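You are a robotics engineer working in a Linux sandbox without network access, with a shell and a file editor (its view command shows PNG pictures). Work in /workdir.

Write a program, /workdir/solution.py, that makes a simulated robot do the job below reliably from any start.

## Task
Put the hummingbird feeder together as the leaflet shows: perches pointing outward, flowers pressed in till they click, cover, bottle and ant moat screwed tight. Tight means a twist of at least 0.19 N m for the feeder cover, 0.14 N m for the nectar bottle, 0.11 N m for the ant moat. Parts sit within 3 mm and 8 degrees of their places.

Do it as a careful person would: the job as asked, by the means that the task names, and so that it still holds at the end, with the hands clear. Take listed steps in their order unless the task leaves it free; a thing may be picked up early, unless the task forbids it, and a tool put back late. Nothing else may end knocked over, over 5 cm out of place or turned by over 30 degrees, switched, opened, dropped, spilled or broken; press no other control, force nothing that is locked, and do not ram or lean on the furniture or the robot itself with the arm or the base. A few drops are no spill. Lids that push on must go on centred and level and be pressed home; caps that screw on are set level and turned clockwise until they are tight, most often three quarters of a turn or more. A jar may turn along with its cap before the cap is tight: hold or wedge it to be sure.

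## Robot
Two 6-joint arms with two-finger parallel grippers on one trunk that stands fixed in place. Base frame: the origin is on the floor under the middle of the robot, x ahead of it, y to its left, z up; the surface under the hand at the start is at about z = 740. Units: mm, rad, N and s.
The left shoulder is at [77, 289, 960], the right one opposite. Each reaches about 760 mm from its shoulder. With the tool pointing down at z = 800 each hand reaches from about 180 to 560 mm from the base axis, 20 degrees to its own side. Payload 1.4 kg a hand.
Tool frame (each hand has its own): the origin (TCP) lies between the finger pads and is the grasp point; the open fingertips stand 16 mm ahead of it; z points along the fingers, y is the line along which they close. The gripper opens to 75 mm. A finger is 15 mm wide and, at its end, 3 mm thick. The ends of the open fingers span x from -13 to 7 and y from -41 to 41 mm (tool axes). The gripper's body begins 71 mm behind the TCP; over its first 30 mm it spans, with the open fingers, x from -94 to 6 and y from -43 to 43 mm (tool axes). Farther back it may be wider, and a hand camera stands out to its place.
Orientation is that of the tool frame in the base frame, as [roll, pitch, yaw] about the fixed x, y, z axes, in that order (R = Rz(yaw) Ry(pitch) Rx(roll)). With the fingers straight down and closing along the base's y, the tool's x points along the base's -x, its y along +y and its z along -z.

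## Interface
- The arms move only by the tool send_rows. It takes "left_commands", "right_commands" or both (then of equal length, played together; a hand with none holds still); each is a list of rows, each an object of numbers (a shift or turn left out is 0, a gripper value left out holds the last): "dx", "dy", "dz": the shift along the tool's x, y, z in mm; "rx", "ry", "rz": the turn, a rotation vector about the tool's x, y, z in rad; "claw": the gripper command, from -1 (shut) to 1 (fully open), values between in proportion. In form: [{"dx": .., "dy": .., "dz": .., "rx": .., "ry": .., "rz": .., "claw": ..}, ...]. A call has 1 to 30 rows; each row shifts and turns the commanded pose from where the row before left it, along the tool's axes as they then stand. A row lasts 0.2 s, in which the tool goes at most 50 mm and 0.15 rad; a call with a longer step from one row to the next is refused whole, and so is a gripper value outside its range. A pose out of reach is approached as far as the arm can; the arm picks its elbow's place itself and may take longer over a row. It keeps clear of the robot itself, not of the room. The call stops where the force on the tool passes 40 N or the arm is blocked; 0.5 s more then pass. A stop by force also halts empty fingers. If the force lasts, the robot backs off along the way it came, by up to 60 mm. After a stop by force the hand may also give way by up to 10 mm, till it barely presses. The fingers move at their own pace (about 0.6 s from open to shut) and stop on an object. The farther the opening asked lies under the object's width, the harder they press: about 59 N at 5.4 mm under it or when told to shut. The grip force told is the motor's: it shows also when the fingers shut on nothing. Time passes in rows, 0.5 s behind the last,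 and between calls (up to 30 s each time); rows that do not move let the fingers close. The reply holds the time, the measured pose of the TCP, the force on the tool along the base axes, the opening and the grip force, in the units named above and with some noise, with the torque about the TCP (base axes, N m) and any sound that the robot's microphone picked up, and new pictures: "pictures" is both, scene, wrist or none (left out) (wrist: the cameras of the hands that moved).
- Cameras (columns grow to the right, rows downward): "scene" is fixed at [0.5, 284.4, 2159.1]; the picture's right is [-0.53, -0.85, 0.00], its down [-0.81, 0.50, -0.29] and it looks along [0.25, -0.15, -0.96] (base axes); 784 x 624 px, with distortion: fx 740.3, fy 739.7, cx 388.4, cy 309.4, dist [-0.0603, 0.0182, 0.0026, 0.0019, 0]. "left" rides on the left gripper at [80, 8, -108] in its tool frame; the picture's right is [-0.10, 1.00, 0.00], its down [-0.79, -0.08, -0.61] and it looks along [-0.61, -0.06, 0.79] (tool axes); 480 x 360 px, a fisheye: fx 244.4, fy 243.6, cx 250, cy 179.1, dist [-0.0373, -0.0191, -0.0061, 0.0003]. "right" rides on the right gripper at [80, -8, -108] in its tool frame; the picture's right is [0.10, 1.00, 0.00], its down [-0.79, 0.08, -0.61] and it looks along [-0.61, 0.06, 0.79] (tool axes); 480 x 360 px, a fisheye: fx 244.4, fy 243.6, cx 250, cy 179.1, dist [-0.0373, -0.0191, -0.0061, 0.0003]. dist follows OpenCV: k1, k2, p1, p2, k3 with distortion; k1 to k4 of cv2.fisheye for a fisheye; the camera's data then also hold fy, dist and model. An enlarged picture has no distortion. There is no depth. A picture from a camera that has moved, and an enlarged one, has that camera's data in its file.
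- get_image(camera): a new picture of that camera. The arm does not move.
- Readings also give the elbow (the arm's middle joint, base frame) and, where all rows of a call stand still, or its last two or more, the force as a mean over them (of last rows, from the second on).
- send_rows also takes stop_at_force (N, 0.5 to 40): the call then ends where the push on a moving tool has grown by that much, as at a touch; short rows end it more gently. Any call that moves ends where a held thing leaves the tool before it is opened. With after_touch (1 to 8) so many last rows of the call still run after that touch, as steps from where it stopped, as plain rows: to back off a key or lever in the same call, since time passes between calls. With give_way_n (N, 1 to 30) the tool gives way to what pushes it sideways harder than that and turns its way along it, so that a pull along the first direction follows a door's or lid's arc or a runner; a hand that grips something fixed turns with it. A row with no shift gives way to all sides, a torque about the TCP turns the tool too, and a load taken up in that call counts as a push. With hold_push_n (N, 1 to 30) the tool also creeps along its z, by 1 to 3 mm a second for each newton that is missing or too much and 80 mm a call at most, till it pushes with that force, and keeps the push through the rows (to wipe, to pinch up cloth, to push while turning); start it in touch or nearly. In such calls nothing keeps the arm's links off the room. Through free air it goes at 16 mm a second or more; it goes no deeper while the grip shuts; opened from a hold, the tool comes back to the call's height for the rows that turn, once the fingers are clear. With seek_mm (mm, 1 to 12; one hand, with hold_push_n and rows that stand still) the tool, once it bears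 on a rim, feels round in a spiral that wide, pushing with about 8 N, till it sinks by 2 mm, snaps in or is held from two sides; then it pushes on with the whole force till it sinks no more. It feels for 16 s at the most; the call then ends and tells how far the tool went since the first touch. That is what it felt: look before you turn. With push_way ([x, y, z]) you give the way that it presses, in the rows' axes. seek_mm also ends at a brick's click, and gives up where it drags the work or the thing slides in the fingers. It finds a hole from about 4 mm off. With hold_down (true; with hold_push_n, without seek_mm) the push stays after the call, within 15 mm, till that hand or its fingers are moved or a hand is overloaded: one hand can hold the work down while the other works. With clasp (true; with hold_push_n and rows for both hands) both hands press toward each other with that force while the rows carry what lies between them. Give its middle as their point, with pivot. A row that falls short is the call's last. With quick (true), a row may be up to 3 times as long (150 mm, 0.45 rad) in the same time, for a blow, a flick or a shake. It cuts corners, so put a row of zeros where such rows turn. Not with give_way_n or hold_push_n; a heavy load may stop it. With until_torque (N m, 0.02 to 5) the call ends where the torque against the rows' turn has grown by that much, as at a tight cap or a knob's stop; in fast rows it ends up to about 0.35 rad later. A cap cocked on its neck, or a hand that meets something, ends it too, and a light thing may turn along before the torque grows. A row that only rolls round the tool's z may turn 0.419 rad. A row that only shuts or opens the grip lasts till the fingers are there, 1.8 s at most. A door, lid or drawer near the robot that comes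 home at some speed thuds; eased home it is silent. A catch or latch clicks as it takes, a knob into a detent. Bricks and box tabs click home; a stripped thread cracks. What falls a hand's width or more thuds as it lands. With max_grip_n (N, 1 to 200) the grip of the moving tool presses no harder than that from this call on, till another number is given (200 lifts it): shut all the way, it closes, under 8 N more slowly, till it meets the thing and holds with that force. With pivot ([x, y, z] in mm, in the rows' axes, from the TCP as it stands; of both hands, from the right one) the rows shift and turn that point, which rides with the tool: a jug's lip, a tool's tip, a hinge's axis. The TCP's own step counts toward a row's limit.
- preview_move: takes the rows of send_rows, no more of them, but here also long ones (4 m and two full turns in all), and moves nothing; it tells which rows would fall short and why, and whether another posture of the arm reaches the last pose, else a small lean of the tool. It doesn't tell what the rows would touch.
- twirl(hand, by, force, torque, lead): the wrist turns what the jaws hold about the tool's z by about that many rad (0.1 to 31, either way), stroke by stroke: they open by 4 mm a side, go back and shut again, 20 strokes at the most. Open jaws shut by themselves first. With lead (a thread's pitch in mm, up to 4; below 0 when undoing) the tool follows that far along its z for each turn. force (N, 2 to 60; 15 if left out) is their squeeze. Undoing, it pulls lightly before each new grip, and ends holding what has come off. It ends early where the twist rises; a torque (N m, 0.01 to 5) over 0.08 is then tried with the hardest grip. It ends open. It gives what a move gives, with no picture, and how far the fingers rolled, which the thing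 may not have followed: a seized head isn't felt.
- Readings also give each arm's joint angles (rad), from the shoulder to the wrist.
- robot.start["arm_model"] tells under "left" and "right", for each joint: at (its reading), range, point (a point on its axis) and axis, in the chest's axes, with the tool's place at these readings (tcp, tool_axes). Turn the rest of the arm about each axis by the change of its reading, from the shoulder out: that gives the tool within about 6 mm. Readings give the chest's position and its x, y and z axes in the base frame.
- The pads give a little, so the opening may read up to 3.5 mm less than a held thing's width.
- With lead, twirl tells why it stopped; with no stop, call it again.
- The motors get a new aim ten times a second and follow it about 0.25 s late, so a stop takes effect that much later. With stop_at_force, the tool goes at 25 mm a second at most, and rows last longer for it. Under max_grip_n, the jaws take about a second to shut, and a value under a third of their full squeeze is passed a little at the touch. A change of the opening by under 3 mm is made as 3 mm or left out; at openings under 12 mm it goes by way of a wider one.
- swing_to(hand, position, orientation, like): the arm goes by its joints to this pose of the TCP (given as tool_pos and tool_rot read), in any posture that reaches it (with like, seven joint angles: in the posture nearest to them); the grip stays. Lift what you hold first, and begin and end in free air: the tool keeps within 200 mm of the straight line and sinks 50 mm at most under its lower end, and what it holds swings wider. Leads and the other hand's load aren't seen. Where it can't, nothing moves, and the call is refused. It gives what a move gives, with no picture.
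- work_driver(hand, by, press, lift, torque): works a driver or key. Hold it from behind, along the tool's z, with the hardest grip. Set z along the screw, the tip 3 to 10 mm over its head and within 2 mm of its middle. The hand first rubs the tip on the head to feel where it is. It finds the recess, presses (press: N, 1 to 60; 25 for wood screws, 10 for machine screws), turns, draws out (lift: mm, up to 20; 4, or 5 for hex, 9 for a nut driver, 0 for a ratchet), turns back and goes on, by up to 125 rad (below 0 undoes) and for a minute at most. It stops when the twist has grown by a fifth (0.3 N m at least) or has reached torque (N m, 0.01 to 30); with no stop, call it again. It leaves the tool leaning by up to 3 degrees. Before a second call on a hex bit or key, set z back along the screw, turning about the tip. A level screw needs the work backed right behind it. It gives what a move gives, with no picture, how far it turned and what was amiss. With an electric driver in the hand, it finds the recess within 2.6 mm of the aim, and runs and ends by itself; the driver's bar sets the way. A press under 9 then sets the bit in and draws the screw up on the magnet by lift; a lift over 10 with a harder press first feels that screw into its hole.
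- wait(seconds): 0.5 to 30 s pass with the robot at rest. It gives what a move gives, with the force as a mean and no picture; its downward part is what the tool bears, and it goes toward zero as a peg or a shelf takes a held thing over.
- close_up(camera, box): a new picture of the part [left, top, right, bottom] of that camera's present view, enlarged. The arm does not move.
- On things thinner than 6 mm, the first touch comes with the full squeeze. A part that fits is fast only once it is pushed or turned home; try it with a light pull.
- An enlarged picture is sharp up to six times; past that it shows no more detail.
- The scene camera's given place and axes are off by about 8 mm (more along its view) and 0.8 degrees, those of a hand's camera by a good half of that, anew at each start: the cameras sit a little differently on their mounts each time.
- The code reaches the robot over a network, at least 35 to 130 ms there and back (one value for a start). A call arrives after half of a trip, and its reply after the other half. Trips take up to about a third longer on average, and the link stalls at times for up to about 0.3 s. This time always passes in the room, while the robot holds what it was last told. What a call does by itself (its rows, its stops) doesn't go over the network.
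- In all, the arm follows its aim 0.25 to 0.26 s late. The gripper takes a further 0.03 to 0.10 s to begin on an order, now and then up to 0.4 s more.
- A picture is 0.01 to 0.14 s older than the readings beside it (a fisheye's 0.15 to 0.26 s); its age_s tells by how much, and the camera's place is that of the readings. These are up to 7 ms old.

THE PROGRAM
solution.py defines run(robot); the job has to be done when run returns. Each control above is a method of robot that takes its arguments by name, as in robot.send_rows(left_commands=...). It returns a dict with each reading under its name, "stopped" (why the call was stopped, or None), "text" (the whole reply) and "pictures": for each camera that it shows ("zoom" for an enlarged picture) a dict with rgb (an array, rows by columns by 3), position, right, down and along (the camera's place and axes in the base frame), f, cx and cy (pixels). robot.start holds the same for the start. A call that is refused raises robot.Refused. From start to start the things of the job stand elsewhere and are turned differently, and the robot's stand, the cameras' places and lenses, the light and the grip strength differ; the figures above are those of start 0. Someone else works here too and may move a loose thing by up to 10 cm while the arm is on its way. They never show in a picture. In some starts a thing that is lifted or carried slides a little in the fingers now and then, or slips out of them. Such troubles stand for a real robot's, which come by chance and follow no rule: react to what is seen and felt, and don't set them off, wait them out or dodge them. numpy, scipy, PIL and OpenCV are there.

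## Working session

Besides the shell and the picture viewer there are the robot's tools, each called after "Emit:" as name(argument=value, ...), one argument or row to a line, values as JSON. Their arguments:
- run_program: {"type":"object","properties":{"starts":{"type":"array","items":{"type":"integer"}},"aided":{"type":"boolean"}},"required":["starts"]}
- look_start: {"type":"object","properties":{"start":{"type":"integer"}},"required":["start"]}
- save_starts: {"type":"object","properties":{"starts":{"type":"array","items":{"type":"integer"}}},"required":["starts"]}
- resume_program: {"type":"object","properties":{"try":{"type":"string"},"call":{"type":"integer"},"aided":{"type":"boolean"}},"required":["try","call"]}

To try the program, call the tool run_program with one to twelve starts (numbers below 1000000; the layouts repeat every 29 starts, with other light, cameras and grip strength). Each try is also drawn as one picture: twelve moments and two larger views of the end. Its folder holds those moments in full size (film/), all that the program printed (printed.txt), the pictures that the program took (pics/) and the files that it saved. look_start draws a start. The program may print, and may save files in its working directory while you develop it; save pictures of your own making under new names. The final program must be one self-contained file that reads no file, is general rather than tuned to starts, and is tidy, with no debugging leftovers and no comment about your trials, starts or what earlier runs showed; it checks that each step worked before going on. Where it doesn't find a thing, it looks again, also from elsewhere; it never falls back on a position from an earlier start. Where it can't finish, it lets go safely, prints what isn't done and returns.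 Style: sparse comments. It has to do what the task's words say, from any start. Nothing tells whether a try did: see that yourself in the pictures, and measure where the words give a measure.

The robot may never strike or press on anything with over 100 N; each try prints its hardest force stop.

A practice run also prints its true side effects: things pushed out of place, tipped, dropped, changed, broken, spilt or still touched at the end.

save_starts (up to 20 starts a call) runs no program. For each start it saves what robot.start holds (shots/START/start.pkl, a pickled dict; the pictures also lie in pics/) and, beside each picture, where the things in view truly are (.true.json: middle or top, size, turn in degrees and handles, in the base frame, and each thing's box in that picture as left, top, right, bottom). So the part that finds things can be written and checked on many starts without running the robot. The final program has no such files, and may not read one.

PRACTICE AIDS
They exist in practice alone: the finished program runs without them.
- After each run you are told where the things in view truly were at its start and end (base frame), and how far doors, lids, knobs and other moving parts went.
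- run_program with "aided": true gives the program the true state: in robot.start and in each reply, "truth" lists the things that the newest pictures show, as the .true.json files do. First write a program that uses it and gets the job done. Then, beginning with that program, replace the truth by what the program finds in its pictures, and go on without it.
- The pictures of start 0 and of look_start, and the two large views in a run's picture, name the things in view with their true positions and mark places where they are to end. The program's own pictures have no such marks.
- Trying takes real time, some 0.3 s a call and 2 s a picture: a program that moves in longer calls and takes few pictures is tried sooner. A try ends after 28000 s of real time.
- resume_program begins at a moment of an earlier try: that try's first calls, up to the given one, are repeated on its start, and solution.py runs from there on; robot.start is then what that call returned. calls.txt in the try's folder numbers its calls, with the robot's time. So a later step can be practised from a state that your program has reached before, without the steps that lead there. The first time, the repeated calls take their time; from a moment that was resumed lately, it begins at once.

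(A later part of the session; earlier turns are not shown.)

```bash
cd /workdir/dev; cat src/c_vision.py src/d_estimate.py
```

```text
# ------------------------------------------------------------------ vision

def white_balance(rgb):
    pixels = rgb.reshape(-1, 3)[::7].astype(np.float32)
    top = pixels.max(1)
    grey = pixels[(top > 60) & (top < 250) & (pixels.min(1) > 0.72 * top)]
    return 1 / np.median(grey / grey.mean(1, keepdims=True), 0) if len(grey) > 200 else np.ones(3, np.float32)


def given_pose(data):
    return frame(np.array([data['right'], data['down'], data['along']]).T, data['position'])


class Lens:
    def __init__(self, data):
        self.focal = np.array([data['f'], data.get('fy', data['f'])], float)
        self.middle = np.array([data['cx'], data['cy']], float)
        self.size = np.array(data['rgb'].shape[1::-1])
        self.bend, self.fisheye = data.get('dist'), data.get('model') == 'fisheye'

    def pixels(self, points):
        flat = points[..., :2] / np.maximum(points[..., 2:], 1e-3)
        if self.fisheye:
            angle = np.arctan(norm(flat))[..., None]
            flat = unit(flat) * angle * np.polyval([*self.bend[::-1], 1], angle ** 2)
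        elif self.bend is not None:
            square = (flat ** 2).sum(-1, keepdims=True)
            flat = flat * (1 + self.bend[0] * square + self.bend[1] * square ** 2)
        return flat * self.focal + self.middle

    def ray(self, pixel):
        flat = wanted = (np.asarray(pixel) - self.middle) / self.focal
        for _ in range(30):
            seen = (self.pixels(np.r_[flat, 1]) - self.middle) / self.focal
            flat = flat + (wanted - seen) * (1 + self.fisheye * min(flat @ flat, 1.5))
        return unit(np.r_[flat, 1])

    def shows(self, pixels, border=3):
        return ((pixels >= border) & (pixels < self.size - border)).all(-1)


class Picture(Lens):
    def __init__(self, data, camera, balance):
        super().__init__(data)
        self.camera, self.maps = camera, {}
        self.rgb = cv2.GaussianBlur(data['rgb'].astype(np.float32) * balance, (0, 0), 0.8)

    def colour(self, name):
        """How strong a colour is in each pixel, and which pixels have it (0.5: maybe)."""
        if name not in self.maps:
            r, g, b = cv2.split(self.rgb)
            value = np.maximum(np.maximum(r, g), b) + 12
            if name == 'red':
                strength = r - np.maximum(g, b)
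                has = (strength > 0.2 * value) & (g - b < 0.3 * strength)
            elif name == 'green':
                strength = np.maximum(g - np.maximum(r, b), np.minimum(g - 2 * b, 4 * g - 3 * r) * (value < 70))
                has = strength > 0.13 * value
            elif name == 'yellow':
                strength = np.maximum(g - b - 0.2 * value, 0)
                has = np.searchsorted((0.06, 0.18), strength / value) / 2 * (r > 0.9 * g) * (g > 0.52 * r)
            elif name == 'wood':
                strength = r - b
                has = (strength > 0.16 * value) & (g > 0.7 * r) & (g < 0.99 * r) & (value > 70)
                has &= self.colour('yellow')[1] == 0
            elif name == 'ring':
                patch = np.ones((9, 9), np.uint8)
                ground = cv2.morphologyEx(self.rgb, cv2.MORPH_CLOSE, patch)
                pale = (ground.min(2) > 70) & (ground[..., 0] < 1.14 * ground[..., 1:].min(2))
                strength = cv2.morphologyEx((r - g) / value, cv2.MORPH_TOPHAT, patch)
                strength *= cv2.erode(pale.astype(np.uint8), patch[2:, 2:])
                has = strength > 0.05
            elif name == 'maroon':
                strength = -self.rgb.mean(2)
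                has = (value < 80) & (r > np.maximum(g, b))
            elif name == 'black':
                strength = -self.rgb.mean(2)
                has = (value < 95) & (value - 12 - self.rgb.min(2) < 25)
            else:
                strength, has = value, value > 80
            self.maps[name] = strength, has.astype(np.float32)
        return self.maps[name]

    def paint(self, pieces, pose, canvas=None, scale=1.0, corner=(0, 0)):
        canvas = np.zeros(self.size[::-1], np.uint8) if canvas is None else canvas
        for piece in pieces:
            points = moved(pose, piece.corners)
            if points[:, 2].min() > 5:
                pixels = (self.pixels(points) * scale - corner) * 8
                cv2.fillConvexPoly(canvas, cv2.convexHull(pixels.astype(np.int32)), 1, shift=3)
        return canvas

    def edges(self, kind, pixels, normals, reach):
        """Offsets along the normals to the nearest edges of a kind, and which were found."""
        step = max(0.5, reach / 20)
        count, pad = int(reach / step) + 1, int(round(max(2.5, 2 * step) / step))
        offsets = np.arange(-count - pad, count + pad + 1) * step
        lines = (pixels[:, None] + offsets[:, None] * normals[:, None]).astype(np.float32)
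        strength, has = (cv2.remap(image, lines, None, cv2.INTER_LINEAR, borderMode=cv2.BORDER_REPLICATE)
                         for image in self.colour(kind))
        near = max(1, int(1 / step))

        def at(values, offset):
            return values[:, pad + offset:pad + offset + 2 * count + 1]

        inner, outer = at(strength, -pad), at(strength, pad)
        fall = at(strength, -near) - at(strength, near)
        if kind == 'ring':
            response = at(strength, 0) / 0.1 * at(has, 0)
        elif kind == 'hole':
            response = -fall / (0.25 * outer) * (inner < 0.82 * outer)
        elif kind == 'pale':
            response = abs(fall) / 12
        elif kind == 'black':
            response = fall / 25 * (outer < 1.35 * inner) * at(has, -pad)
        elif kind == 'maroon':
            response = fall / 40 * (outer < 2 * inner - 30) * at(has, -pad)
        else:
            response = fall / (0.2 * abs(inner) + 4) * (outer < 0.55 * inner) * (at(has, -pad) > 0.4)
        offsets = offsets[pad:-pad]
        peak = np.clip((response * np.exp(-(offsets / reach) ** 2)).argmax(1), 1, 2 * count - 1)
        rows = np.arange(len(peak))
        before, top, after = ((response if kind in ('ring', 'pale') else abs(fall))[rows, peak + i] for i in (-1, 0, 1))
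        between = np.clip((before - after) / np.minimum(2 * (before - 2 * top + after), -1e-6), -1, 1)
        offsets, found = offsets[peak] + between * step, response[rows, peak] > 0.45
        if kind == 'red' and not found.all():
            offsets[~found], found[~found] = self.edges('maroon', pixels[~found], normals[~found], reach)
        return offsets, found


def rim(corners, pose, picture, spacing):
    """Points along the outline of a convex body, and its outward normals in the picture."""
    pixels = picture.pixels(moved(pose, corners))
    first = cv2.convexHull(pixels.astype(np.float32), returnPoints=False)[:, 0]
    last = np.roll(first, -1)
    sides = pixels[last] - pixels[first]
    ends = np.cumsum(norm(sides))
    count = int(np.clip(ends[-1] / spacing, 10, 400))
    along = (np.arange(count) + 0.5) * ends[-1] / count
    side = np.minimum(np.searchsorted(ends, along), len(ends) - 1)
    short = ((ends[side] - along) / (norm(sides)[side] + 1e-9))[:, None]
    return corners[first[side]] * short + corners[last[side]] * (1 - short), unit(sides[side, ::-1] * (1, -1))


def outline(shape, pose, picture, others):
    """The shape's visible edges, by kind, as points on it and normals in the picture."""
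    eye = inverse(pose)[:3, 3]
    spacing = max(3.0, shape.radius * picture.focal[0] / pose[2, 3] / 28)
    found = [(piece.colour, piece, *rim(piece.corners, pose, picture, spacing)) for piece in shape.pieces]
    found += [('hole', None, *rim(hole, pose, picture, spacing * 0.6)) for hole in shape.holes if eye[2] > hole[0, 2]]
    for radius, height in shape.rings:
        circle = lathe([(radius + 0.3, height)], 90)
        along = np.diff(picture.pixels(moved(pose, np.vstack([circle, circle[:1]]))), axis=0)
        facing = (unit(circle[:, :2]) * unit(eye - circle)[:, :2]).sum(1) > 0.15
        found.append(('ring', None, circle[facing], unit(along[facing, ::-1] * (1, -1))))
    kinds = np.concatenate([[kind] * len(points) for kind, _, points, _ in found])
    owners = np.concatenate([[id(piece)] * len(points) for _, piece, points, _ in found])
    points, normals = (np.vstack([row[i] for row in found]) for i in (2, 3))
    seen, border = moved(pose, points), owners != id(None)
    beside = np.c_[normals * seen[:, 2:] / picture.focal[0], np.zeros(len(seen))]
    keep = picture.shows(picture.pixels(seen), 4) & (seen[:, 2] > 20)
    for piece in shape.pieces:
        rows = np.flatnonzero(keep & (owners != id(piece)))
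        for offset in (1, 4):
            run = piece.entry(eye, (seen[rows] + offset * border[rows, None] * beside[rows]) @ pose[:3, :3])
            same = border[rows] & (kinds[rows] == piece.colour)
            keep[rows[run < np.where(same, np.inf, 0.97)]] = False
    for other, place in others:
        for piece in other.pieces:
            centre = moved(place, piece.centre)
            rows = np.flatnonzero(keep & (norm(np.cross(unit(seen), centre)) < piece.radius + 5))
            for offset in (-4, 4) if len(rows) else ():
                run = piece.entry(inverse(place)[:3, 3], (seen[rows] + offset * beside[rows]) @ place[:3, :3])
                keep[rows[run < np.where(kinds[rows] == piece.colour, np.inf, 0.98)]] = False
    return kinds[keep], points[keep], normals[keep]


class Match:
    """A shape's pose in a camera's frame, drawn on to the edges of a picture."""

    def __init__(self, shape, picture, pose, spread, others=(), reach=20.0):
        self.pose, self.score, self.hits, self.merit = pose, 0.0, 0.0, -np.inf
        start, prior = pose, np.zeros((7, 7))
        prior[:6, :6], prior[6, 6] = np.linalg.inv(spread), 6.0
        swell = 0.0
        for reach in [*(reach * 0.65 ** np.arange(int(np.log(max(reach / 3, 1)) / 0.43) + 1)), 3.0, 3.0]:
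            if moved(self.pose, shape.centre)[2] < 30:
                return
            kinds, points, normals = outline(shape, self.pose, picture, others)
            if len(points) < 12:
                return
            goals = picture.pixels(moved(self.pose, points))
            found = np.zeros(len(points), bool)
            for kind in set(kinds):
                rows = kinds == kind
                offsets, found[rows] = picture.edges(kind, goals[rows], normals[rows], reach)
                goals[rows] += offsets[:, None] * normals[rows]
            trust = found * np.where(kinds == 'pale', 0.3, 1.0) / (reach / 3) ** 2
            swells = np.select([kinds == 'hole', kinds == 'ring'], [-1.0, 0.0], 1.0)
            for _ in range(3):
                seen = moved(self.pose, points)
                misses = ((picture.pixels(seen) - goals) * normals).sum(1) + swell * swells
                slope = np.c_[normals, -(normals * seen[:, :2]).sum(1) / seen[:, 2]] * picture.focal[0] / seen[:, 2:]
                slope = slope @ self.pose[:3, :3]
                slope = np.c_[slope, np.radians(np.cross(points, slope)), swells]
                weights = trust / (1 + (misses / (reach / 4)) ** 2)
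                info, pull = slope.T @ (slope * weights[:, None]), slope.T @ (weights * misses)
                step = -np.linalg.solve(info + prior, pull + prior @ np.r_[untwist(inverse(start) @ self.pose), swell])
                self.pose, swell = self.pose @ twist(step[:6]), swell + step[6]
        # The quadratic cost that the picture alone sets about the pose, with the swell taken out.
        pull = pull + info @ step + prior[6] * swell
        link = info[:6, 6] / (info[6, 6] + prior[6, 6])
        self.info, self.pull = info[:6, :6] - np.outer(link, info[6, :6]), pull[:6] - link * pull[6]
        hits = found * np.clip(1.6 - abs(misses) / 1.3, 0, 1)
        weights = np.where(kinds == 'pale', 0.4, 1.0)
        self.score, self.hits, self.merit = np.average(hits, weights=weights), hits @ weights, (hits - 0.55) @ weights


def search(shape, picture, poses, spread, others, tries=8):
    """Matches for the poses whose silhouettes, shifted freely, cover the picture best."""
    middle = moved(poses[0], shape.centre)
    size = shape.radius * picture.focal[0] / middle[2]
    scale = min(1.0, (60 if shape.rings else 26) / size)
    half = int(size * scale * 1.35) + 2
    worths, ranked = {}, []
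    for colour in {piece.colour for piece in shape.pieces} - {'pale'}:
        hidden = np.zeros(picture.size[::-1], np.uint8)
        for other, place in others:
            if other.colour in (colour, 'black'):
                picture.paint(other.pieces, place, hidden)
        worth = 2 * picture.colour(colour)[1] - 1
        if shape.rings:
            worth = cv2.GaussianBlur(np.minimum(picture.colour('ring')[0], 0.2) - 0.01, (0, 0), 1 / scale)
        worth = cv2.resize(worth * (1 - hidden), None, fx=scale, fy=scale, interpolation=cv2.INTER_AREA)
        worths[colour] = np.pad(worth.astype(np.float32), half)
    for pose in poses:
        centre, covers = moved(pose, shape.centre), 0
        corner = picture.pixels(centre) * scale - half
        for colour, worth in worths.items():
            stamp = np.zeros((2 * half + 1,) * 2, np.float32)
            picture.paint([piece for piece in shape.pieces if piece.colour == colour], pose, stamp, scale, corner)
            for radius, height in shape.rings:
                circle = lathe([(radius, height)], 120)
                circle = circle[(circle[:, :2] * (inverse(pose)[:3, 3] - circle)[:, :2]).sum(1) > 0]
                pixels = np.clip(picture.pixels(moved(pose, circle)) * scale - corner, 0, 2 * half).round().astype(int)
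                stamp[pixels[:, 1], pixels[:, 0]] = 1
            covers = covers + cv2.matchTemplate(worth, stamp, cv2.TM_CCORR)
        _, cover, _, where = cv2.minMaxLoc(covers)
        ray = np.r_[((np.array(where) + 0.5) / scale - 0.5 - picture.middle) / picture.focal, 1]
        ranked.append((-cover, len(ranked), shift(*(unit(ray) * norm(centre) - centre)) @ pose))
    chosen = []
    for _, _, pose in sorted(ranked):
        if len(chosen) < tries and all(gap(pose, other)[1] > 11 for other in chosen):
            chosen.append(pose)
    return [Match(shape, picture, pose, spread, others, max(8.0, size / 7)) for pose in chosen]
# -------------------------------------------------------------- estimation

def variance(*spreads):
    return np.diag(np.square(spreads, dtype=float))


class Estimate:
    """One Kalman filter over the errors of both arms and the poses of all things."""

    def __init__(self):
        self.nodes, self.cov = [], np.zeros((0, 0))

    def enrol(self, node, spread):
        self.nodes.append(node)
        self.cov = np.pad(self.cov, (0, len(spread)))
        node.slot = slice(len(self.cov) - len(spread), len(self.cov))
        self.loosen(node, spread)

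    def loosen(self, node, spread, keep=1.0):
        self.cov[node.slot] *= keep
        self.cov[:, node.slot] *= keep
        self.cov[node.slot, node.slot] += spread

    def expect(self, base, node):
        """Pose of a node in a base's frame, how it depends on the state, and its covariance."""
        pose = node.pose()
        slope = adjoint(inverse(pose)) @ (node.slope() - base.slope())
        return inverse(base.pose()) @ pose, slope, slope @ self.cov @ slope.T

    def update(self, slope, info, evidence):
        reach = self.cov @ slope.T
        gain = reach @ np.linalg.inv(np.eye(6) + info @ slope @ reach)
        self.cov -= gain @ info @ reach.T
        self.cov = (self.cov + self.cov.T) / 2
        step = gain @ evidence
        for node in self.nodes:
            node.correct(step[node.slot])

    def ground(self, thing, height, spread):
        """Tells that a thing's lowest point lies at about this height."""
        foot = thing.corners()[thing.corners()[:, 2].argmin()]
        info = np.diag([0, 0, spread ** -2, 0, 0, 0])
        self.update(adjoint(shift(*-foot)) @ thing.slope(), info, info[2] * (height - foot[2]))

    def weigh(self, camera, thing, match):
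        """What a match says beyond the expected pose, and how surprising that is."""
        expected, slope, spread = self.expect(camera, thing)
        sight = (0.003 if thing.shape.radius > 50 else 0.01) * (1 if camera.arm else 4) * inverse(match.pose)[:3, 3]
        floor = variance(0.1, 0.1, 0.1, 0.15, 0.15, 0.15)
        floor[:3, :3] += np.outer(sight, sight)
        soften = np.linalg.inv(np.eye(6) + match.info @ floor)
        info = soften @ match.info
        evidence = soften @ (match.info @ untwist(inverse(expected) @ match.pose) - match.pull)
        surprise = evidence @ np.linalg.solve(info + info @ spread @ info + 1e-4 * np.eye(6), evidence)
        return (slope, info, evidence), surprise


class Node:
    """A frame that hangs on a parent, or on the room."""

    def __init__(self, estimate, parent, local, spread):
        self.estimate, self.parent, self.local = estimate, parent, local
        estimate.enrol(self, spread)

    def pose(self):
        return self.parent.pose() @ self.local if self.parent else self.local

    def slope(self):
        slope = self.parent.slope() if self.parent else np.zeros((6, len(self.estimate.cov)))
        slope[:, self.slot] += adjoint(self.pose()) @ self.freedom()
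        return slope

    def freedom(self):
        return np.eye(6)

    def correct(self, step):
        self.local = self.local @ twist(step)

    def hang(self, parent, pose, spread):
        self.parent, self.local = parent, inverse(parent.pose()) @ pose if parent else pose
        self.estimate.loosen(self, spread, keep=0.0)


class Joints(Node):
    """The arm's chain: each joint has an offset and sags under gravity, but the first trails by its play instead."""

    def __init__(self, estimate, parent):
        super().__init__(estimate, parent, np.eye(4), variance(1, 1, 1, 2.5, 2.5, 2.5, 0.05, 0.03, 0.15, 0.2, 0.25, 0.1))
        self.errors = np.array([0, 0, 0, 0, 0, 0, 0.15, 0.04, 0.08, 0.45, 0.14, 0.0])
        self.read, self.trail = np.zeros(6), 0.0

    def loads(self, read):
        return np.r_[self.trail, weight_torques(read)[1:]]

    def error(self, read):
        return self.errors[:6] + self.errors[6:] * self.loads(read)

    def swing(self, angles):
        for step in np.diff(angles):
            self.trail = np.clip(self.trail - step / 0.35, -1, 1)

    def note(self, read):
        self.read, self.torques = read, self.loads(read)
        self.correct(0)

    def correct(self, step):
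        self.errors += step
        self.frames = links(self.read + self.errors[:6] + self.errors[6:] * self.torques)
        self.local = self.frames[-1]

    def freedom(self):
        back = inverse(self.local)
        axes = np.array([adjoint(back @ link)[:, 3 + axis] for link, (axis, _) in zip(self.frames, JOINTS)]).T
        return np.c_[axes, axes * self.torques]


class Camera(Node):
    def __init__(self, estimate, name, data, parent, local, spread):
        super().__init__(estimate, parent, local, spread)
        self.name, self.lens, self.balance, self.arm = name, Lens(data), white_balance(data['rgb']), None


class Thing(Node):
    def __init__(self, estimate, shape):
        super().__init__(estimate, None, np.eye(4), np.eye(6))
        self.shape, self.known, self.fitted, self.failures = shape, False, False, 0

    def middle(self):
        return moved(self.pose(), self.shape.centre)

    def corners(self):
        return moved(self.pose(), self.shape.corners)
```

```bash
cd /workdir/dev; cat src/e_arm.py src/f_room.py
```

```text
# -------------------------------------------------------------------- arms

WOBBLE = variance(0.6, 0.6, 0.6, 0.12, 0.12, 0.12)
RUN_UP = np.array([0.95, 0.8, 0.9, 1.5, 1.0, 2.0])
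ROW_KEYS = ('dx', 'dy', 'dz', 'rx', 'ry', 'rz')


class Arm:
    """One arm. Goals are true poses; the readings and commands are off from them."""

    def __init__(self, robot, side, estimate):
        self.robot, self.side, self.estimate = robot, side, estimate
        self.shoulder = shift(60, 300 * SIDE[side], 960)
        self.base = Node(estimate, None, self.shoulder, variance(5, 4, 5, 0.4, 0.7, 0.3))
        self.joints = Joints(estimate, self.base)
        self.flange = Node(estimate, self.joints, np.eye(4), variance(1.5, 1, 1.5, 0.3, 0.3, 0.3))
        self.hand = Node(estimate, self.flange, np.eye(4), WOBBLE)
        data = robot.start['pictures'][side]
        self.camera = Camera(estimate, side, data, self.hand, MOUNT[side], np.zeros((6, 6)))
        self.camera.arm = self
        self.reading = self.load = self.hold = None
        self.sounds = ''
        self.take(robot.start)

    def take(self, reply):
        self.reply, self.opening = reply, reply[self.side + '_gripper_width']
        self.sounds += ''.join(line for line in reply['text'].splitlines() if line.startswith('heard'))
        rotation = Rotation.from_euler('xyz', reply[self.side + '_tool_rot']).as_matrix()
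        reading = frame(rotation, reply[self.side + '_tool_pos'])
        if self.reading is not None:
            distance, angle = gap(self.reading, reading)
            keep = np.exp(-distance / 400 - angle / 60 - 0.15)
            self.hand.local = twist(untwist(self.hand.local) * keep)
            self.estimate.loosen(self.hand, WOBBLE * (1 - keep ** 2), keep)
        self.reading = reading
        self.joints.note(joint_angles(inverse(self.shoulder) @ reading)[0])

    def pose(self):
        return self.hand.pose()

    def solve(self, poses):
        """True joint angles for true tool poses, and the degrees to spare at the tightest limit."""
        angles, stretch = joint_angles(inverse(self.base.local) @ poses @ inverse(self.flange.local @ self.hand.local))
        read = angles - self.joints.errors[:6]
        return angles, np.minimum(np.minimum(read - LOWEST, HIGHEST - read).min(-1), stretch * 0.8)

    def true_pose(self, angles):
        return self.base.local @ links(angles)[-1] @ self.flange.local @ self.hand.local

    def to_reading(self, pose):
        angles = self.solve(pose)[0]
        return self.shoulder @ links(angles - self.joints.error(angles - self.joints.error(angles)))[-1]

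    def send(self, steps, opening=None, **options):
        rows = [dict(zip(ROW_KEYS, map(float, [*step[:3], *np.radians(step[3:])]))) for step in steps]
        if opening is not None:
            rows[max(0, len(rows) - 4)]['claw'] = float(np.clip(opening / 37.5 - 1, -1, 1))
        for first in range(0, len(rows), 30):
            self.take(self.robot.send_rows(**{self.side + '_commands': rows[first:first + 30]}, **options))
            if self.reply['stopped']:
                return self.reply['stopped']
            if 'short by' in self.reply['text'] and not options:
                return 'out of reach'

    def follow(self, path, opening=None, rest=3, **options):
        self.joints.swing(self.solve(np.array([self.pose(), *path]))[0][:, 0])
        readings = [self.reading] + [self.to_reading(pose) for pose in path]
        steps = [untwist(inverse(a) @ b) for a, b in zip(readings, readings[1:])]
        return self.send(steps + [np.zeros(6)] * rest, opening, **options)

    def straight(self, goal, pace=15.0):
        start = self.pose()
        step = untwist(inverse(start) @ goal)
        count = int(max(norm(step[:3]) / pace, norm(step[3:]) / 5)) + 1
        return [start @ twist(step * (i + 1) / count) for i in range(count)]

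    def line(self, goal, pace=15.0, **options):
        return self.follow(self.straight(goal, pace), **options)

    def go(self, path, opening=None, **options):
        stopped = self.follow(path, opening, **options)
        if stopped:
            raise Setback(f'the {self.side} arm was stopped: {stopped}')

    def approach(self, goal, start, within=0.8, tries=4, aim=None):
        """Comes to a pose from start; aim looks and renews the goal.

        Friction leaves the same error after the same run-up, so another run makes up for it.
        """
        end = self.solve(goal)[0]
        lead = self.solve(start)[0] - end
        signs = np.array(list(itertools.product((-1, 1), repeat=6)))
        leads = np.where(abs(lead) < RUN_UP, np.where(abs(lead) < RUN_UP / 4, signs, np.sign(lead)) * RUN_UP, lead)
        lead = leads[norm(self.true_pose(end + leads)[:, :3, 3] - start[:3, 3]).argmin()]
        miss = np.zeros(6)
        for count in range(tries):
            end = self.solve(goal @ twist(miss * (0.5 if norm(miss[:3]) < 2 else 0.1)))[0]
            run = list(self.true_pose(end + np.outer([1, 1, 0.7, 0.4, 0.15, 0], lead)))
            self.go(self.straight(run[0]) + run[1:], rest=2)
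            if self.lift() > 14:
                raise Setback(f'the {self.side} hand met something')
            goal = aim() if aim else goal
            miss = untwist(inverse(goal) @ self.pose())
            if norm(goal[:3, :3] @ miss[:3] * (1, 1, 0.5)) < within * (1 + 0.15 * count) and norm(miss[3:]) < 1.5:
                return

    def lift(self):
        """The upward force on the tool."""
        return self.reply[self.side + '_wrist_force'][2]

    def down(self):
        """The way to command, in the tool's axes, that truly leads down."""
        way = (inverse(self.reading) @ self.to_reading(shift(z=-10) @ self.pose()))[:3, 3]
        return [float(v) for v in unit(way)]

    def push(self, force, rows=6, **options):
        return self.send([np.zeros(6)] * rows, hold_push_n=force, push_way=self.down(), **options)

    def grip(self, opening, force=200):
        self.send([np.zeros(6)], opening, max_grip_n=force)

    def holds(self):
        return abs(self.opening - self.hold.width) < 4.5

    def body(self, angles=None):
        """Centres of 45 mm balls that fill the arm from the elbow to the wrist."""
        frames = self.joints.frames if angles is None else links(angles)
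        spine = np.array([frames[1][:3, 3], frames[2][:3, 3], moved(frames[2], (-60, 0, 60)),
                          frames[3][:3, 3], frames[4][:3, 3]])
        return moved(self.base.local, np.linspace(spine[:-1], spine[1:], 6)[1:].reshape(-1, 3))
# ---------------------------------------------------------------- the room

def turns(tilts, step, spins=(0,), top=360):
    return [turn(Z, yaw) @ turn(Y, lean) @ turn(Z, spin) for lean in tilts
            for yaw in (np.arange(0, top, step) if lean % 180 else [0]) for spin in spins]


FLAT = (BASIN, COVER, BOARD, BLOCK)
PERCH_REST = 27.0
LIKELY = {BASIN: turns([0], 0, range(0, 72, 6)), COVER: turns([0], 0, range(0, 72, 12)),
          BOARD: turns([0], 0, range(0, 180, 6)), BLOCK: turns([0], 0, range(0, 180, 9)),
          PERCH: [turn(Z, yaw) @ turn(Y, pitch) @ turn(X, roll) for yaw in range(0, 360, 10)
                  for pitch, roll in ((PERCH_REST, 0), (0, 0), (-16, 73), (-16, -73), (5, 180))],
          FLOWER: turns((0, 22, 45, 68, 90, 124, 150, 180), 20, (0, 24, 48)),
          BOTTLE: turns((0, 90), 5), MOAT: turns((0, 80, 100), 12, range(0, 180, 45))}
USUAL_TILT = {BASIN: 0, COVER: 0, BOARD: 0, BLOCK: 0, PERCH: PERCH_REST, FLOWER: 0, BOTTLE: 90, MOAT: 90}
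ANY_WAY, ALL_ROUND = turns(range(0, 181, 20), 20, range(0, 360, 24)), turns([0], 0, range(0, 360, 6))
AREAS = {BASIN: (3000, 24000), COVER: (3000, 20000), BOARD: (7000, 48000), BLOCK: (2000, 14000),
         PERCH: (110, 1500), FLOWER: (110, 1200), MOAT: (450, 3600), BOTTLE: (150, 9000)}
SLIDES = [(x, 0, z, 0, pitch, 0) for x, z in ((0, 0), (4, 0), (-4, 0), (0, 4), (0, -4)) for pitch in (-12, 0, 12)]
CHEST = Convex(box((0, 171), (-425, 425), (700, 880)))


class Room:
    """What is known of the things on the table, and how to look at them and move among them."""

    def __init__(self, robot):
        self.robot, self.estimate = robot, Estimate()
        self.arms = [Arm(robot, side, self.estimate) for side in SIDE]
        data = robot.start['pictures']['scene']
        self.scene = Camera(self.estimate, 'scene', data, None, given_pose(data), variance(6, 6, 12, 0.7, 0.7, 0.7))
        shapes = [BASIN, COVER, BOARD, BLOCK, BOTTLE, MOAT] + [PERCH] * 5 + [FLOWER] * 5
        self.things = [Thing(self.estimate, shape) for shape in shapes]
        self.footprints = []
        self.basin, self.cover, self.board, self.block, self.bottle, self.moat = self.things[:6]

    def known(self, *without):
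        return [thing for thing in self.things if thing.known and self.root(thing).known and thing not in without]

    def holder(self, thing):
        return next((arm for arm in self.arms if arm.load is thing), None)

    def other(self, arm):
        return self.arms[arm is self.arms[0]]

    # Pictures

    def snap(self, camera, box=None):
        if box is None:
            data = self.robot.get_image(camera=camera.name)['pictures'][camera.name]
        else:
            data = self.robot.close_up(camera=camera.name, box=box)['pictures']['zoom']
        return Picture(data, camera, camera.balance)

    def zoom(self, camera, points, margin):
        """An enlarged picture that shows these points with a margin around them."""
        lens, seen = camera.lens, moved(inverse(camera.pose()), points)
        pixels, rim_width = lens.pixels(seen), (30 * lens.fisheye, 0)
        low, high = np.clip([pixels.min(0), pixels.max(0)], 0, lens.size)
        side = np.clip((high - low).max() + 2 * margin * lens.focal[0] / norm(seen).mean(), lens.size[0] / 7, 300)
        corner = np.clip((low + high - side) / 2, rim_width, lens.size - rim_width - side)
        return self.snap(camera, [int(v) for v in (*corner, *(corner + side))])

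    def around(self, camera, *without):
        view = inverse(camera.pose())
        return ([(thing.shape, view @ thing.pose()) for thing in self.known(*without)]
                + [(gripper(arm.opening), view @ arm.pose()) for arm in self.arms])

    def find_fingers(self, arm):
        """Finds where the camera truly sits on its hand, from the open fingers in its picture."""
        shape = Shape('fingers', 'black', fingers(arm.opening, ((0, 3), (2, 4)), 0))
        roots = Shape('roots', 'black', fingers(arm.opening + 1, ((3, 5), (4, 7))))
        picture = self.zoom(arm.camera, moved(arm.pose(), shape.corners[shape.corners[:, 2] > -15]), 22)
        poses = [inverse(MOUNT[arm.side]) @ shift(x, y, z) for x in (-5, 5) for y in (-5, 5) for z in (-5, 5)]
        spread = variance(6, 6, 6, 0.2, 0.2, 0.2)
        best = max((Match(shape, picture, pose, spread, [(roots, pose)], 30) for pose in poses),
                   key=lambda match: match.merit)
        best = Match(shape, picture, frame(poses[0][:3, :3], best.pose[:3, 3]), spread, [(roots, best.pose)], 8)
        print('fingers', arm.side, round(best.score, 2), best.merit, untwist(inverse(best.pose) @ inverse(MOUNT[arm.side])))  # DEV
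        if best.score > 0.7:
            arm.camera.local = inverse(best.pose)
        return best.score > 0.7

    def doubt(self, thing, slack):
        """Covariance for a thing that may have been pushed by about slack."""
        if thing.shape in FLAT and thing.parent is None:
            return variance(slack, slack, 0, 0, 0, slack)
        return variance(slack, slack, slack, 2 * slack, 2 * slack, 2 * slack)

    def root(self, thing):
        return self.root(thing.parent) if isinstance(thing.parent, Thing) else thing

    def parts(self, thing):
        return [part for part in self.things if part is not thing and self.root(part) is thing]

    def accept(self, camera, thing, match):
        for slack in (0, 2, 10):
            self.estimate.loosen(self.root(thing), self.doubt(self.root(thing), slack))
            news, surprise = self.estimate.weigh(camera, thing, match)
            if surprise < 35:
                break
        self.last = surprise, slack, match.score, match.merit  # DEV
        self.estimate.update(*news)

    def track(self, picture, thing):
        """Refines a thing's pose from a picture: True if it shows about where expected, None if it may, else False."""
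        pose, _, spread = self.estimate.expect(picture.camera, thing)
        spread = 4 * spread + variance(1, 1, 1, 1, 1, 1)
        scale = picture.focal[0] / norm(pose[:3, 3])
        reach = np.clip(scale * np.sqrt(np.trace(spread[:3, :3])), 6, 26)
        others = self.around(picture.camera, thing)
        self.last = 'hidden' and 0  # DEV
        if pose[2, 3] < 30 or len(outline(thing.shape, pose, picture, others)[0]) < 22:
            return None
        match = Match(thing.shape, picture, pose, spread, others, reach)
        if self.holder(thing) and match.score < 0.78:
            hand, wide = pose @ inverse(thing.local), variance(3, 3, 3, 6, 6, 6)
            slid = max((Match(thing.shape, picture, hand @ twist(slide) @ thing.local, wide, others, 26) for slide in SLIDES),
                       key=lambda match: match.merit)
            match = slid if slid.score > match.score + 0.1 and slid.merit > match.merit + 6 else match
        self.last = match.score, match.merit  # DEV
        needed = 0.45 if self.holder(thing) else 0.55 if thing.parent else 0.65 if thing.shape.rings else 0.73
        if match.score < needed or match.hits < 22:
            return None if match.score > 0.42 else False
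        self.accept(picture.camera, thing, match)
        return True

    def recognise(self, picture, thing, place, ways=None):
        """The best match of a loose thing near a place, searched over the ways that it may lie."""
        shape, eye = thing.shape, picture.camera.pose()
        parts = self.parts(thing)
        whole = shape.carrying([(part.shape, inverse(thing.pose()) @ part.pose(), part.fitted) for part in parts])
        poses, others = [], self.around(picture.camera, thing, *parts)
        for way in ways or (ALL_ROUND if parts else LIKELY[shape]):
            pose = shape.resting(way, place)
            rise = (moved(pose, shape.centre)[2] - place[2]) / (eye[2, 3] - place[2])
            poses.append(inverse(eye) @ shift(*(rise * (eye[:3, 3] - place))[:2]) @ pose)
        poses = [pose for pose in poses if moved(pose, shape.centre)[2] > 40]
        if not poses:
            return None
        spread = variance(20, 20, 20, 2, 2, 10) if shape in FLAT else variance(20, 20, 20, 12, 12, 12)
        best = max(search(whole, picture, poses, spread, others),
                   key=lambda match: match.merit - 4 * (abs(tilt(eye @ match.pose) - USUAL_TILT[shape]) > 6))
        if (thing.known or parts) and best.score > 0.5:
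            pose = shape.nearest(best.pose, inverse(eye) @ thing.pose())
            alike = pose @ shape.symmetries[:None if parts else 1]
            matches = [Match(whole, picture, pose, spread, others, 3) for pose in alike]
            best = max(matches, key=lambda match: match.merit + 8 * (match is matches[0]))
        foot = moved(eye @ best.pose, shape.corners)[:, 2].min() - TABLE
        doubt = 12 + 0.04 * norm(best.pose[:3, 3])
        self.last = best.score, best.merit, foot  # DEV
        needed = 0.6 if parts else 0.65 if shape.rings else 0.75
        if best.score > needed and best.merit > 20 and -doubt < foot < doubt + 35 * (shape not in FLAT):
            return best

    def adopt(self, camera, thing, match):
        """Takes a match as the thing's pose, afresh unless it agrees with what was known."""
        pose = camera.pose() @ match.pose
        afresh = not thing.known or self.estimate.weigh(camera, thing, match)[1] > 60
        if afresh:
            if thing.shape in FLAT:
                self.lay(thing, pose, 50, 30)
            else:
                thing.hang(None, pose, variance(50, 50, 50, 30, 30, 30))
            thing.known = True
        self.accept(camera, thing, match)
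        if afresh and thing.shape not in FLAT:
            self.rest(thing, camera)

    def lay(self, thing, pose, slack, swing):
        thing.hang(None, shift(z=TABLE - pose[2, 3]) @ levelled(pose), variance(slack, slack, 0.2, 0.05, 0.05, swing))

    def turned(self, picture, thing):
        """Finds how a part has turned on its seat."""
        pose, others = inverse(picture.camera.pose()) @ thing.pose(), self.around(picture.camera, thing)
        best = max((Match(thing.shape, picture, pose @ turn(Z, angle), variance(1, 1, 2, 1, 1, 6), others, 14)
                    for angle in range(-36, 36, 8)), key=lambda match: match.merit)
        thing.local = thing.local @ turn(Z, untwist(inverse(pose) @ best.pose)[5])
        self.track(picture, thing)

    def rest(self, thing, camera):
        """A loose thing lies on the table, unless it is seen against something that could bear it."""
        eye, place = camera.pose()[:3, 3], thing.middle()
        height = place[2] - thing.corners()[:, 2].min()
        places = eye + np.outer((TABLE + height + np.array([0, 25]) - eye[2]) / (place - eye)[2], place - eye)
        for other in self.known():
            corners = moved(inverse(other.pose()), places) * (1, 1, 0) + (0, 0, 5)
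            if other.shape in FLAT and other.shape.pieces[0].distance(corners, 20) < 10:
                return self.estimate.ground(thing, TABLE + 10, 8)
        self.estimate.ground(thing, TABLE, 0.7)

    def spots(self, picture, thing):
        """Places where a wide picture has the thing's colour and nothing known accounts for it."""
        shape, eye = thing.shape, picture.camera.pose()
        taken = np.zeros(picture.size[::-1], np.uint8)
        for other, pose in self.around(picture.camera, thing):
            if other.colour == shape.colour:
                picture.paint(other.pieces, pose, taken)
        mask = picture.colour('ring' if shape.rings else shape.colour)[1].astype(np.uint8)
        mask &= 1 - cv2.dilate(taken, np.ones((9, 9)))
        if shape.rings:
            _, labels, stats, _ = cv2.connectedComponentsWithStats(mask)
            mask &= stats[labels, 2:4].max(-1) >= 12
            span = 45 * picture.focal[0] / (eye[2, 3] - TABLE)
            mask = cv2.morphologyEx(mask, cv2.MORPH_CLOSE, np.ones((int(span) | 1,) * 2))
        _, _, stats, centres = cv2.connectedComponentsWithStats(mask)
        places = []
        for area, centre in zip(stats[1:, cv2.CC_STAT_AREA], centres[1:]):
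            ray = eye[:3, :3] @ picture.ray(centre) if area > 12 else np.zeros(3)
            if ray[2] < -0.4:
                run = (TABLE + min(shape.centre[2], 28) + 4 - eye[2, 3]) / ray[2]
                if AREAS[shape][0] < area * (run / picture.focal[0]) ** 2 < AREAS[shape][1]:
                    places.append(eye[:3, 3] + run * ray)
        return places

    def reach_of(self, place):
        return min(norm(place[:2] - arm.shoulder[:2, 3]) for arm in self.arms)

    def discover(self, wide, things, wanted, limit=3):
        """Looks closely where a wide picture may show things; wanted rates places, and those below 1 are tried."""
        failed = []
        for thing in things:
            places = [place for place in self.spots(wide, thing) if wanted(place) < 1 and place[0] > 170
                      and not any(shape is thing.shape and norm(place - spot) < 8 for shape, spot in failed)]
            for place in sorted(places, key=wanted)[:limit]:
                picture = self.zoom(wide.camera, place[None], thing.shape.radius * 1.25 + 12)
                match = self.recognise(picture, thing, place)
                if not match and wide.camera.arm and thing.shape in (PERCH, FLOWER, MOAT):
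                    match = self.recognise(picture, thing, place, ANY_WAY)
                print('   discover', wide.camera.name, thing.shape.name, place.round(), np.round(self.last, 2), bool(match))  # DEV
                if match:
                    self.adopt(wide.camera, thing, match)
                    break
                failed.append((thing.shape, place))

    def scan(self, things, wanted):
        """Searches the view of the scene camera; the pale bottle shows only in enlarged tiles."""
        self.discover(self.snap(self.scene), [thing for thing in things if thing is not self.bottle], wanted)
        tiles = np.array([(x, y, TABLE + 40) for x in (370, 620) for y in (-500, -250, 0, 250, 500)], float)
        for place in sorted(tiles, key=lambda place: norm(place - (520, -250, TABLE))):
            if self.bottle in things and not self.bottle.known:
                self.discover(self.zoom(self.scene, place[None], 175), [self.bottle], wanted)

    def look(self, arm, thing, points=None, margin=6):
        """Takes a close picture of a thing, or of points near it, and refines its pose."""
        spread = self.estimate.expect(arm.camera, thing)[2]
        margin += min(50, 2 * np.sqrt(np.trace(spread[:3, :3])))
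        picture = self.zoom(arm.camera, thing.corners() if points is None else points, margin)
        seen = self.track(picture, thing)
        if thing is self.basin and self.cover.fitted:
            seen = max(seen, self.track(picture, self.cover), key=[None, False, True].index)
        if not seen and thing.parent is None:
            match = self.recognise(picture, thing, thing.middle())
            if match:
                self.adopt(arm.camera, thing, match)
                seen = True
        print('   look', self.robot.n, arm.side, thing.shape.name, seen, np.round(self.last, 2), thing.middle().round(1), tilt(thing.pose()).round(1))  # DEV
        return seen

    # Room to move

    def ground(self):
        """Axes and bounds of the rectangle around all places where things were found: that much is table."""
        yaw = np.degrees(np.arctan2(*self.board.pose()[1::-1, 0])) if self.board.known else 0
        axes = turn(Z, 45 - (yaw + 45) % 90)[:2, :2]
        points = np.vstack(self.footprints)[:, :2] @ axes.T
        return axes, points.min(0), points.max(0)

    def obstacles(self, arm, *without, parked=False):
        """Points on all that the arm may meet, balls that fill the other arm, and the x where the leaflet may stand."""
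        other = self.other(arm)
        pose = self.home(other) if parked else other.pose()
        things = [moved(thing.pose(), thing.shape.surface) for thing in self.known(arm.load, *without)]
        back = max([620] + [points[:, 0].max() for points in self.footprints])
        return np.vstack(things + [moved(pose, gripper(other.opening).surface)]), other.body(other.solve(pose)[0]), back

    def clearance(self, arm, pose, opening, obstacles, load=None, limit=25.0):
        """The least distance from the hand at a pose, and from a load (shape, pose in the hand), to anything."""
        points, balls, back = obstacles
        hand = gripper(opening)
        corners, body = moved(pose, hand.corners), arm.body(arm.solve(pose)[0])
        least = min(CHEST.distance(moved(pose, hand.surface), limit), corners[:, 2].min() - TABLE, body[:, 2].min() - 45 - TABLE,
                    (back + 35 + 0.2 * (corners[:, 2] - TABLE) - corners[:, 0]).min(),
                    norm(balls[:, None] - body).min() - 100, norm(balls[:, None] - corners).min() - 60)
        high = points[points[:, 2] > body[-12:, 2].min() - 45 - limit]
        least = min(least, norm(high[:, None] - body[-12:]).min(initial=np.inf) - 45)
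        for shape, place in [(hand, pose)] + ([(load[0], pose @ load[1])] if load else []):
            near = moved(inverse(place), points[np.square(points - moved(place, shape.centre)) @ np.ones(3) < (shape.radius + limit) ** 2])
            least = min([least] + [piece.distance(near, limit) for piece in shape.pieces])
        return least

    def raised(self, arm, pose, height):
        """A pose higher up, leaning or drawn in as far as the arm's reach demands."""
        inward = unit(arm.shoulder[:2, 3] - pose[:2, 3])
        for pull, lean in ((0, 0), (0, 8), (0, -8), (0.3, 0), (0, 16), (0, -16), (0.3, 16), (0.7, 0), (0.7, 25), (1.2, 0), (1.2, 35)):
            tipped = twist(np.array([0, 0, 0, -inward[1], inward[0], 0]) * lean) @ pose
            via = frame(tipped[:3, :3], pose[:3, 3] + (*(pull * height * inward), height))
            if arm.solve(via)[1] > 2:
                return via
        return self.raised(arm, pose, height - 20) if height > 20 else pose

    def route(self, arm, goal, opening):
        """Tool poses from here to a goal: the lowest of some arches that stays clear, or else a detour."""
        obstacles, start = self.obstacles(arm), arm.pose()
        load = (arm.load.shape, arm.load.local) if arm.load else None
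        width = max(opening, arm.opening)

        def room(pose):
            foot = moved(pose @ load[1], load[0].corners)[:, 2].min() - TABLE if load else np.inf
            return min(foot, self.clearance(arm, pose, width, obstacles, load))

        def detours():
            low, chance = min(start[2, 3], goal[2, 3]), np.random.default_rng(0)
            arches = []
            for height in (0, 25, 55, 90, 130, 180, 240, 300):
                arches.append([self.raised(arm, pose, max(0, low + height - pose[2, 3])) for pose in (start, goal)])
                yield arches[-1]
            for first, last in arches[::2]:
                yield first, self.home(arm), last
            for first, last in arches * 25:
                middle = arm.true_pose(arm.solve(np.array([first, last]))[0].mean(0) + chance.normal(0, 22, 6))
                if best[0] < -3 and arm.solve(middle)[1] > 4:
                    yield first, middle, last

        ends, best = (room(start), room(goal)), (-np.inf, None)
        for vias in detours():
            path = self.sweep(arm, [start, *vias, goal], 22.0 if load else 32.0)
            spare = np.inf
            for pose in path:
                needed = min(16, *(0.6 * min(end, 15) - 1 + 0.2 * gap(pose, place)[0]
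                                   for end, place in zip(ends, (start, goal))))
                spare = min(spare, room(pose) - needed)
                if spare < min(0, best[0]):
                    break
            if spare >= 0:
                return path
            best = max(best, (spare, path), key=lambda pair: pair[0])
        if best[0] < -8:
            raise Setback('no clear way was found')
        return best[1]

    def sweep(self, arm, poses, pace):
        """Steps through poses by the joints, slowing down at each."""
        path = []
        for a, b in zip(poses, poses[1:]):
            first, last = arm.solve(a)[0], arm.solve(b)[0]
            fine = arm.true_pose(np.linspace(first, last, 11))
            steps = np.array([gap(c, d) for c, d in zip(fine, fine[1:])]).max(0) * 10
            count = int(np.ceil(max(steps[0] / pace, steps[1] / 6.5) - 0.01))
            if count:
                strides = np.minimum(np.minimum(np.arange(count + 2), np.arange(count + 2)[::-1]), 2) + 1
                path += list(arm.true_pose(first + np.outer(np.cumsum(strides) / strides.sum(), last - first)))
        return path or poses[-1:]

    def travel(self, arm, goal, opening=None):
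        arm.go(self.route(arm, goal, arm.opening if opening is None else opening), opening)
        if gap(arm.pose(), goal)[0] > 8:
            arm.go(arm.straight(goal))

    def home(self, arm):
        return pointing_down((270, 470 * SIDE[arm.side], 985), 35 * SIDE[arm.side], 10)

    def viewpoints(self, arm, place, distances, floor=TABLE + 50):
        """Tool poses that show a place in the free part of the camera's picture."""
        heading = np.degrees(np.arctan2(*(place[:2] - arm.shoulder[:2, 3])[::-1]))
        sight = turn(X, 18)[:3, 2]
        poses = []
        for distance, yaw, lean, roll in itertools.product(distances, (-60, -30, 0, 30, 60), (-15, 0, 15, 30), (-40, 0, 40)):
            pose = pointing_down((0, 0, 0), heading + yaw, lean, roll)
            poses.append(shift(*(place - moved(pose @ arm.camera.local, distance * sight))) @ pose)
        poses = np.array(poses)
        return poses[(arm.solve(poses)[1] > 8) & (poses[:, 2, 3] > floor) & (poses[:, 0, 3] > 190)]
```

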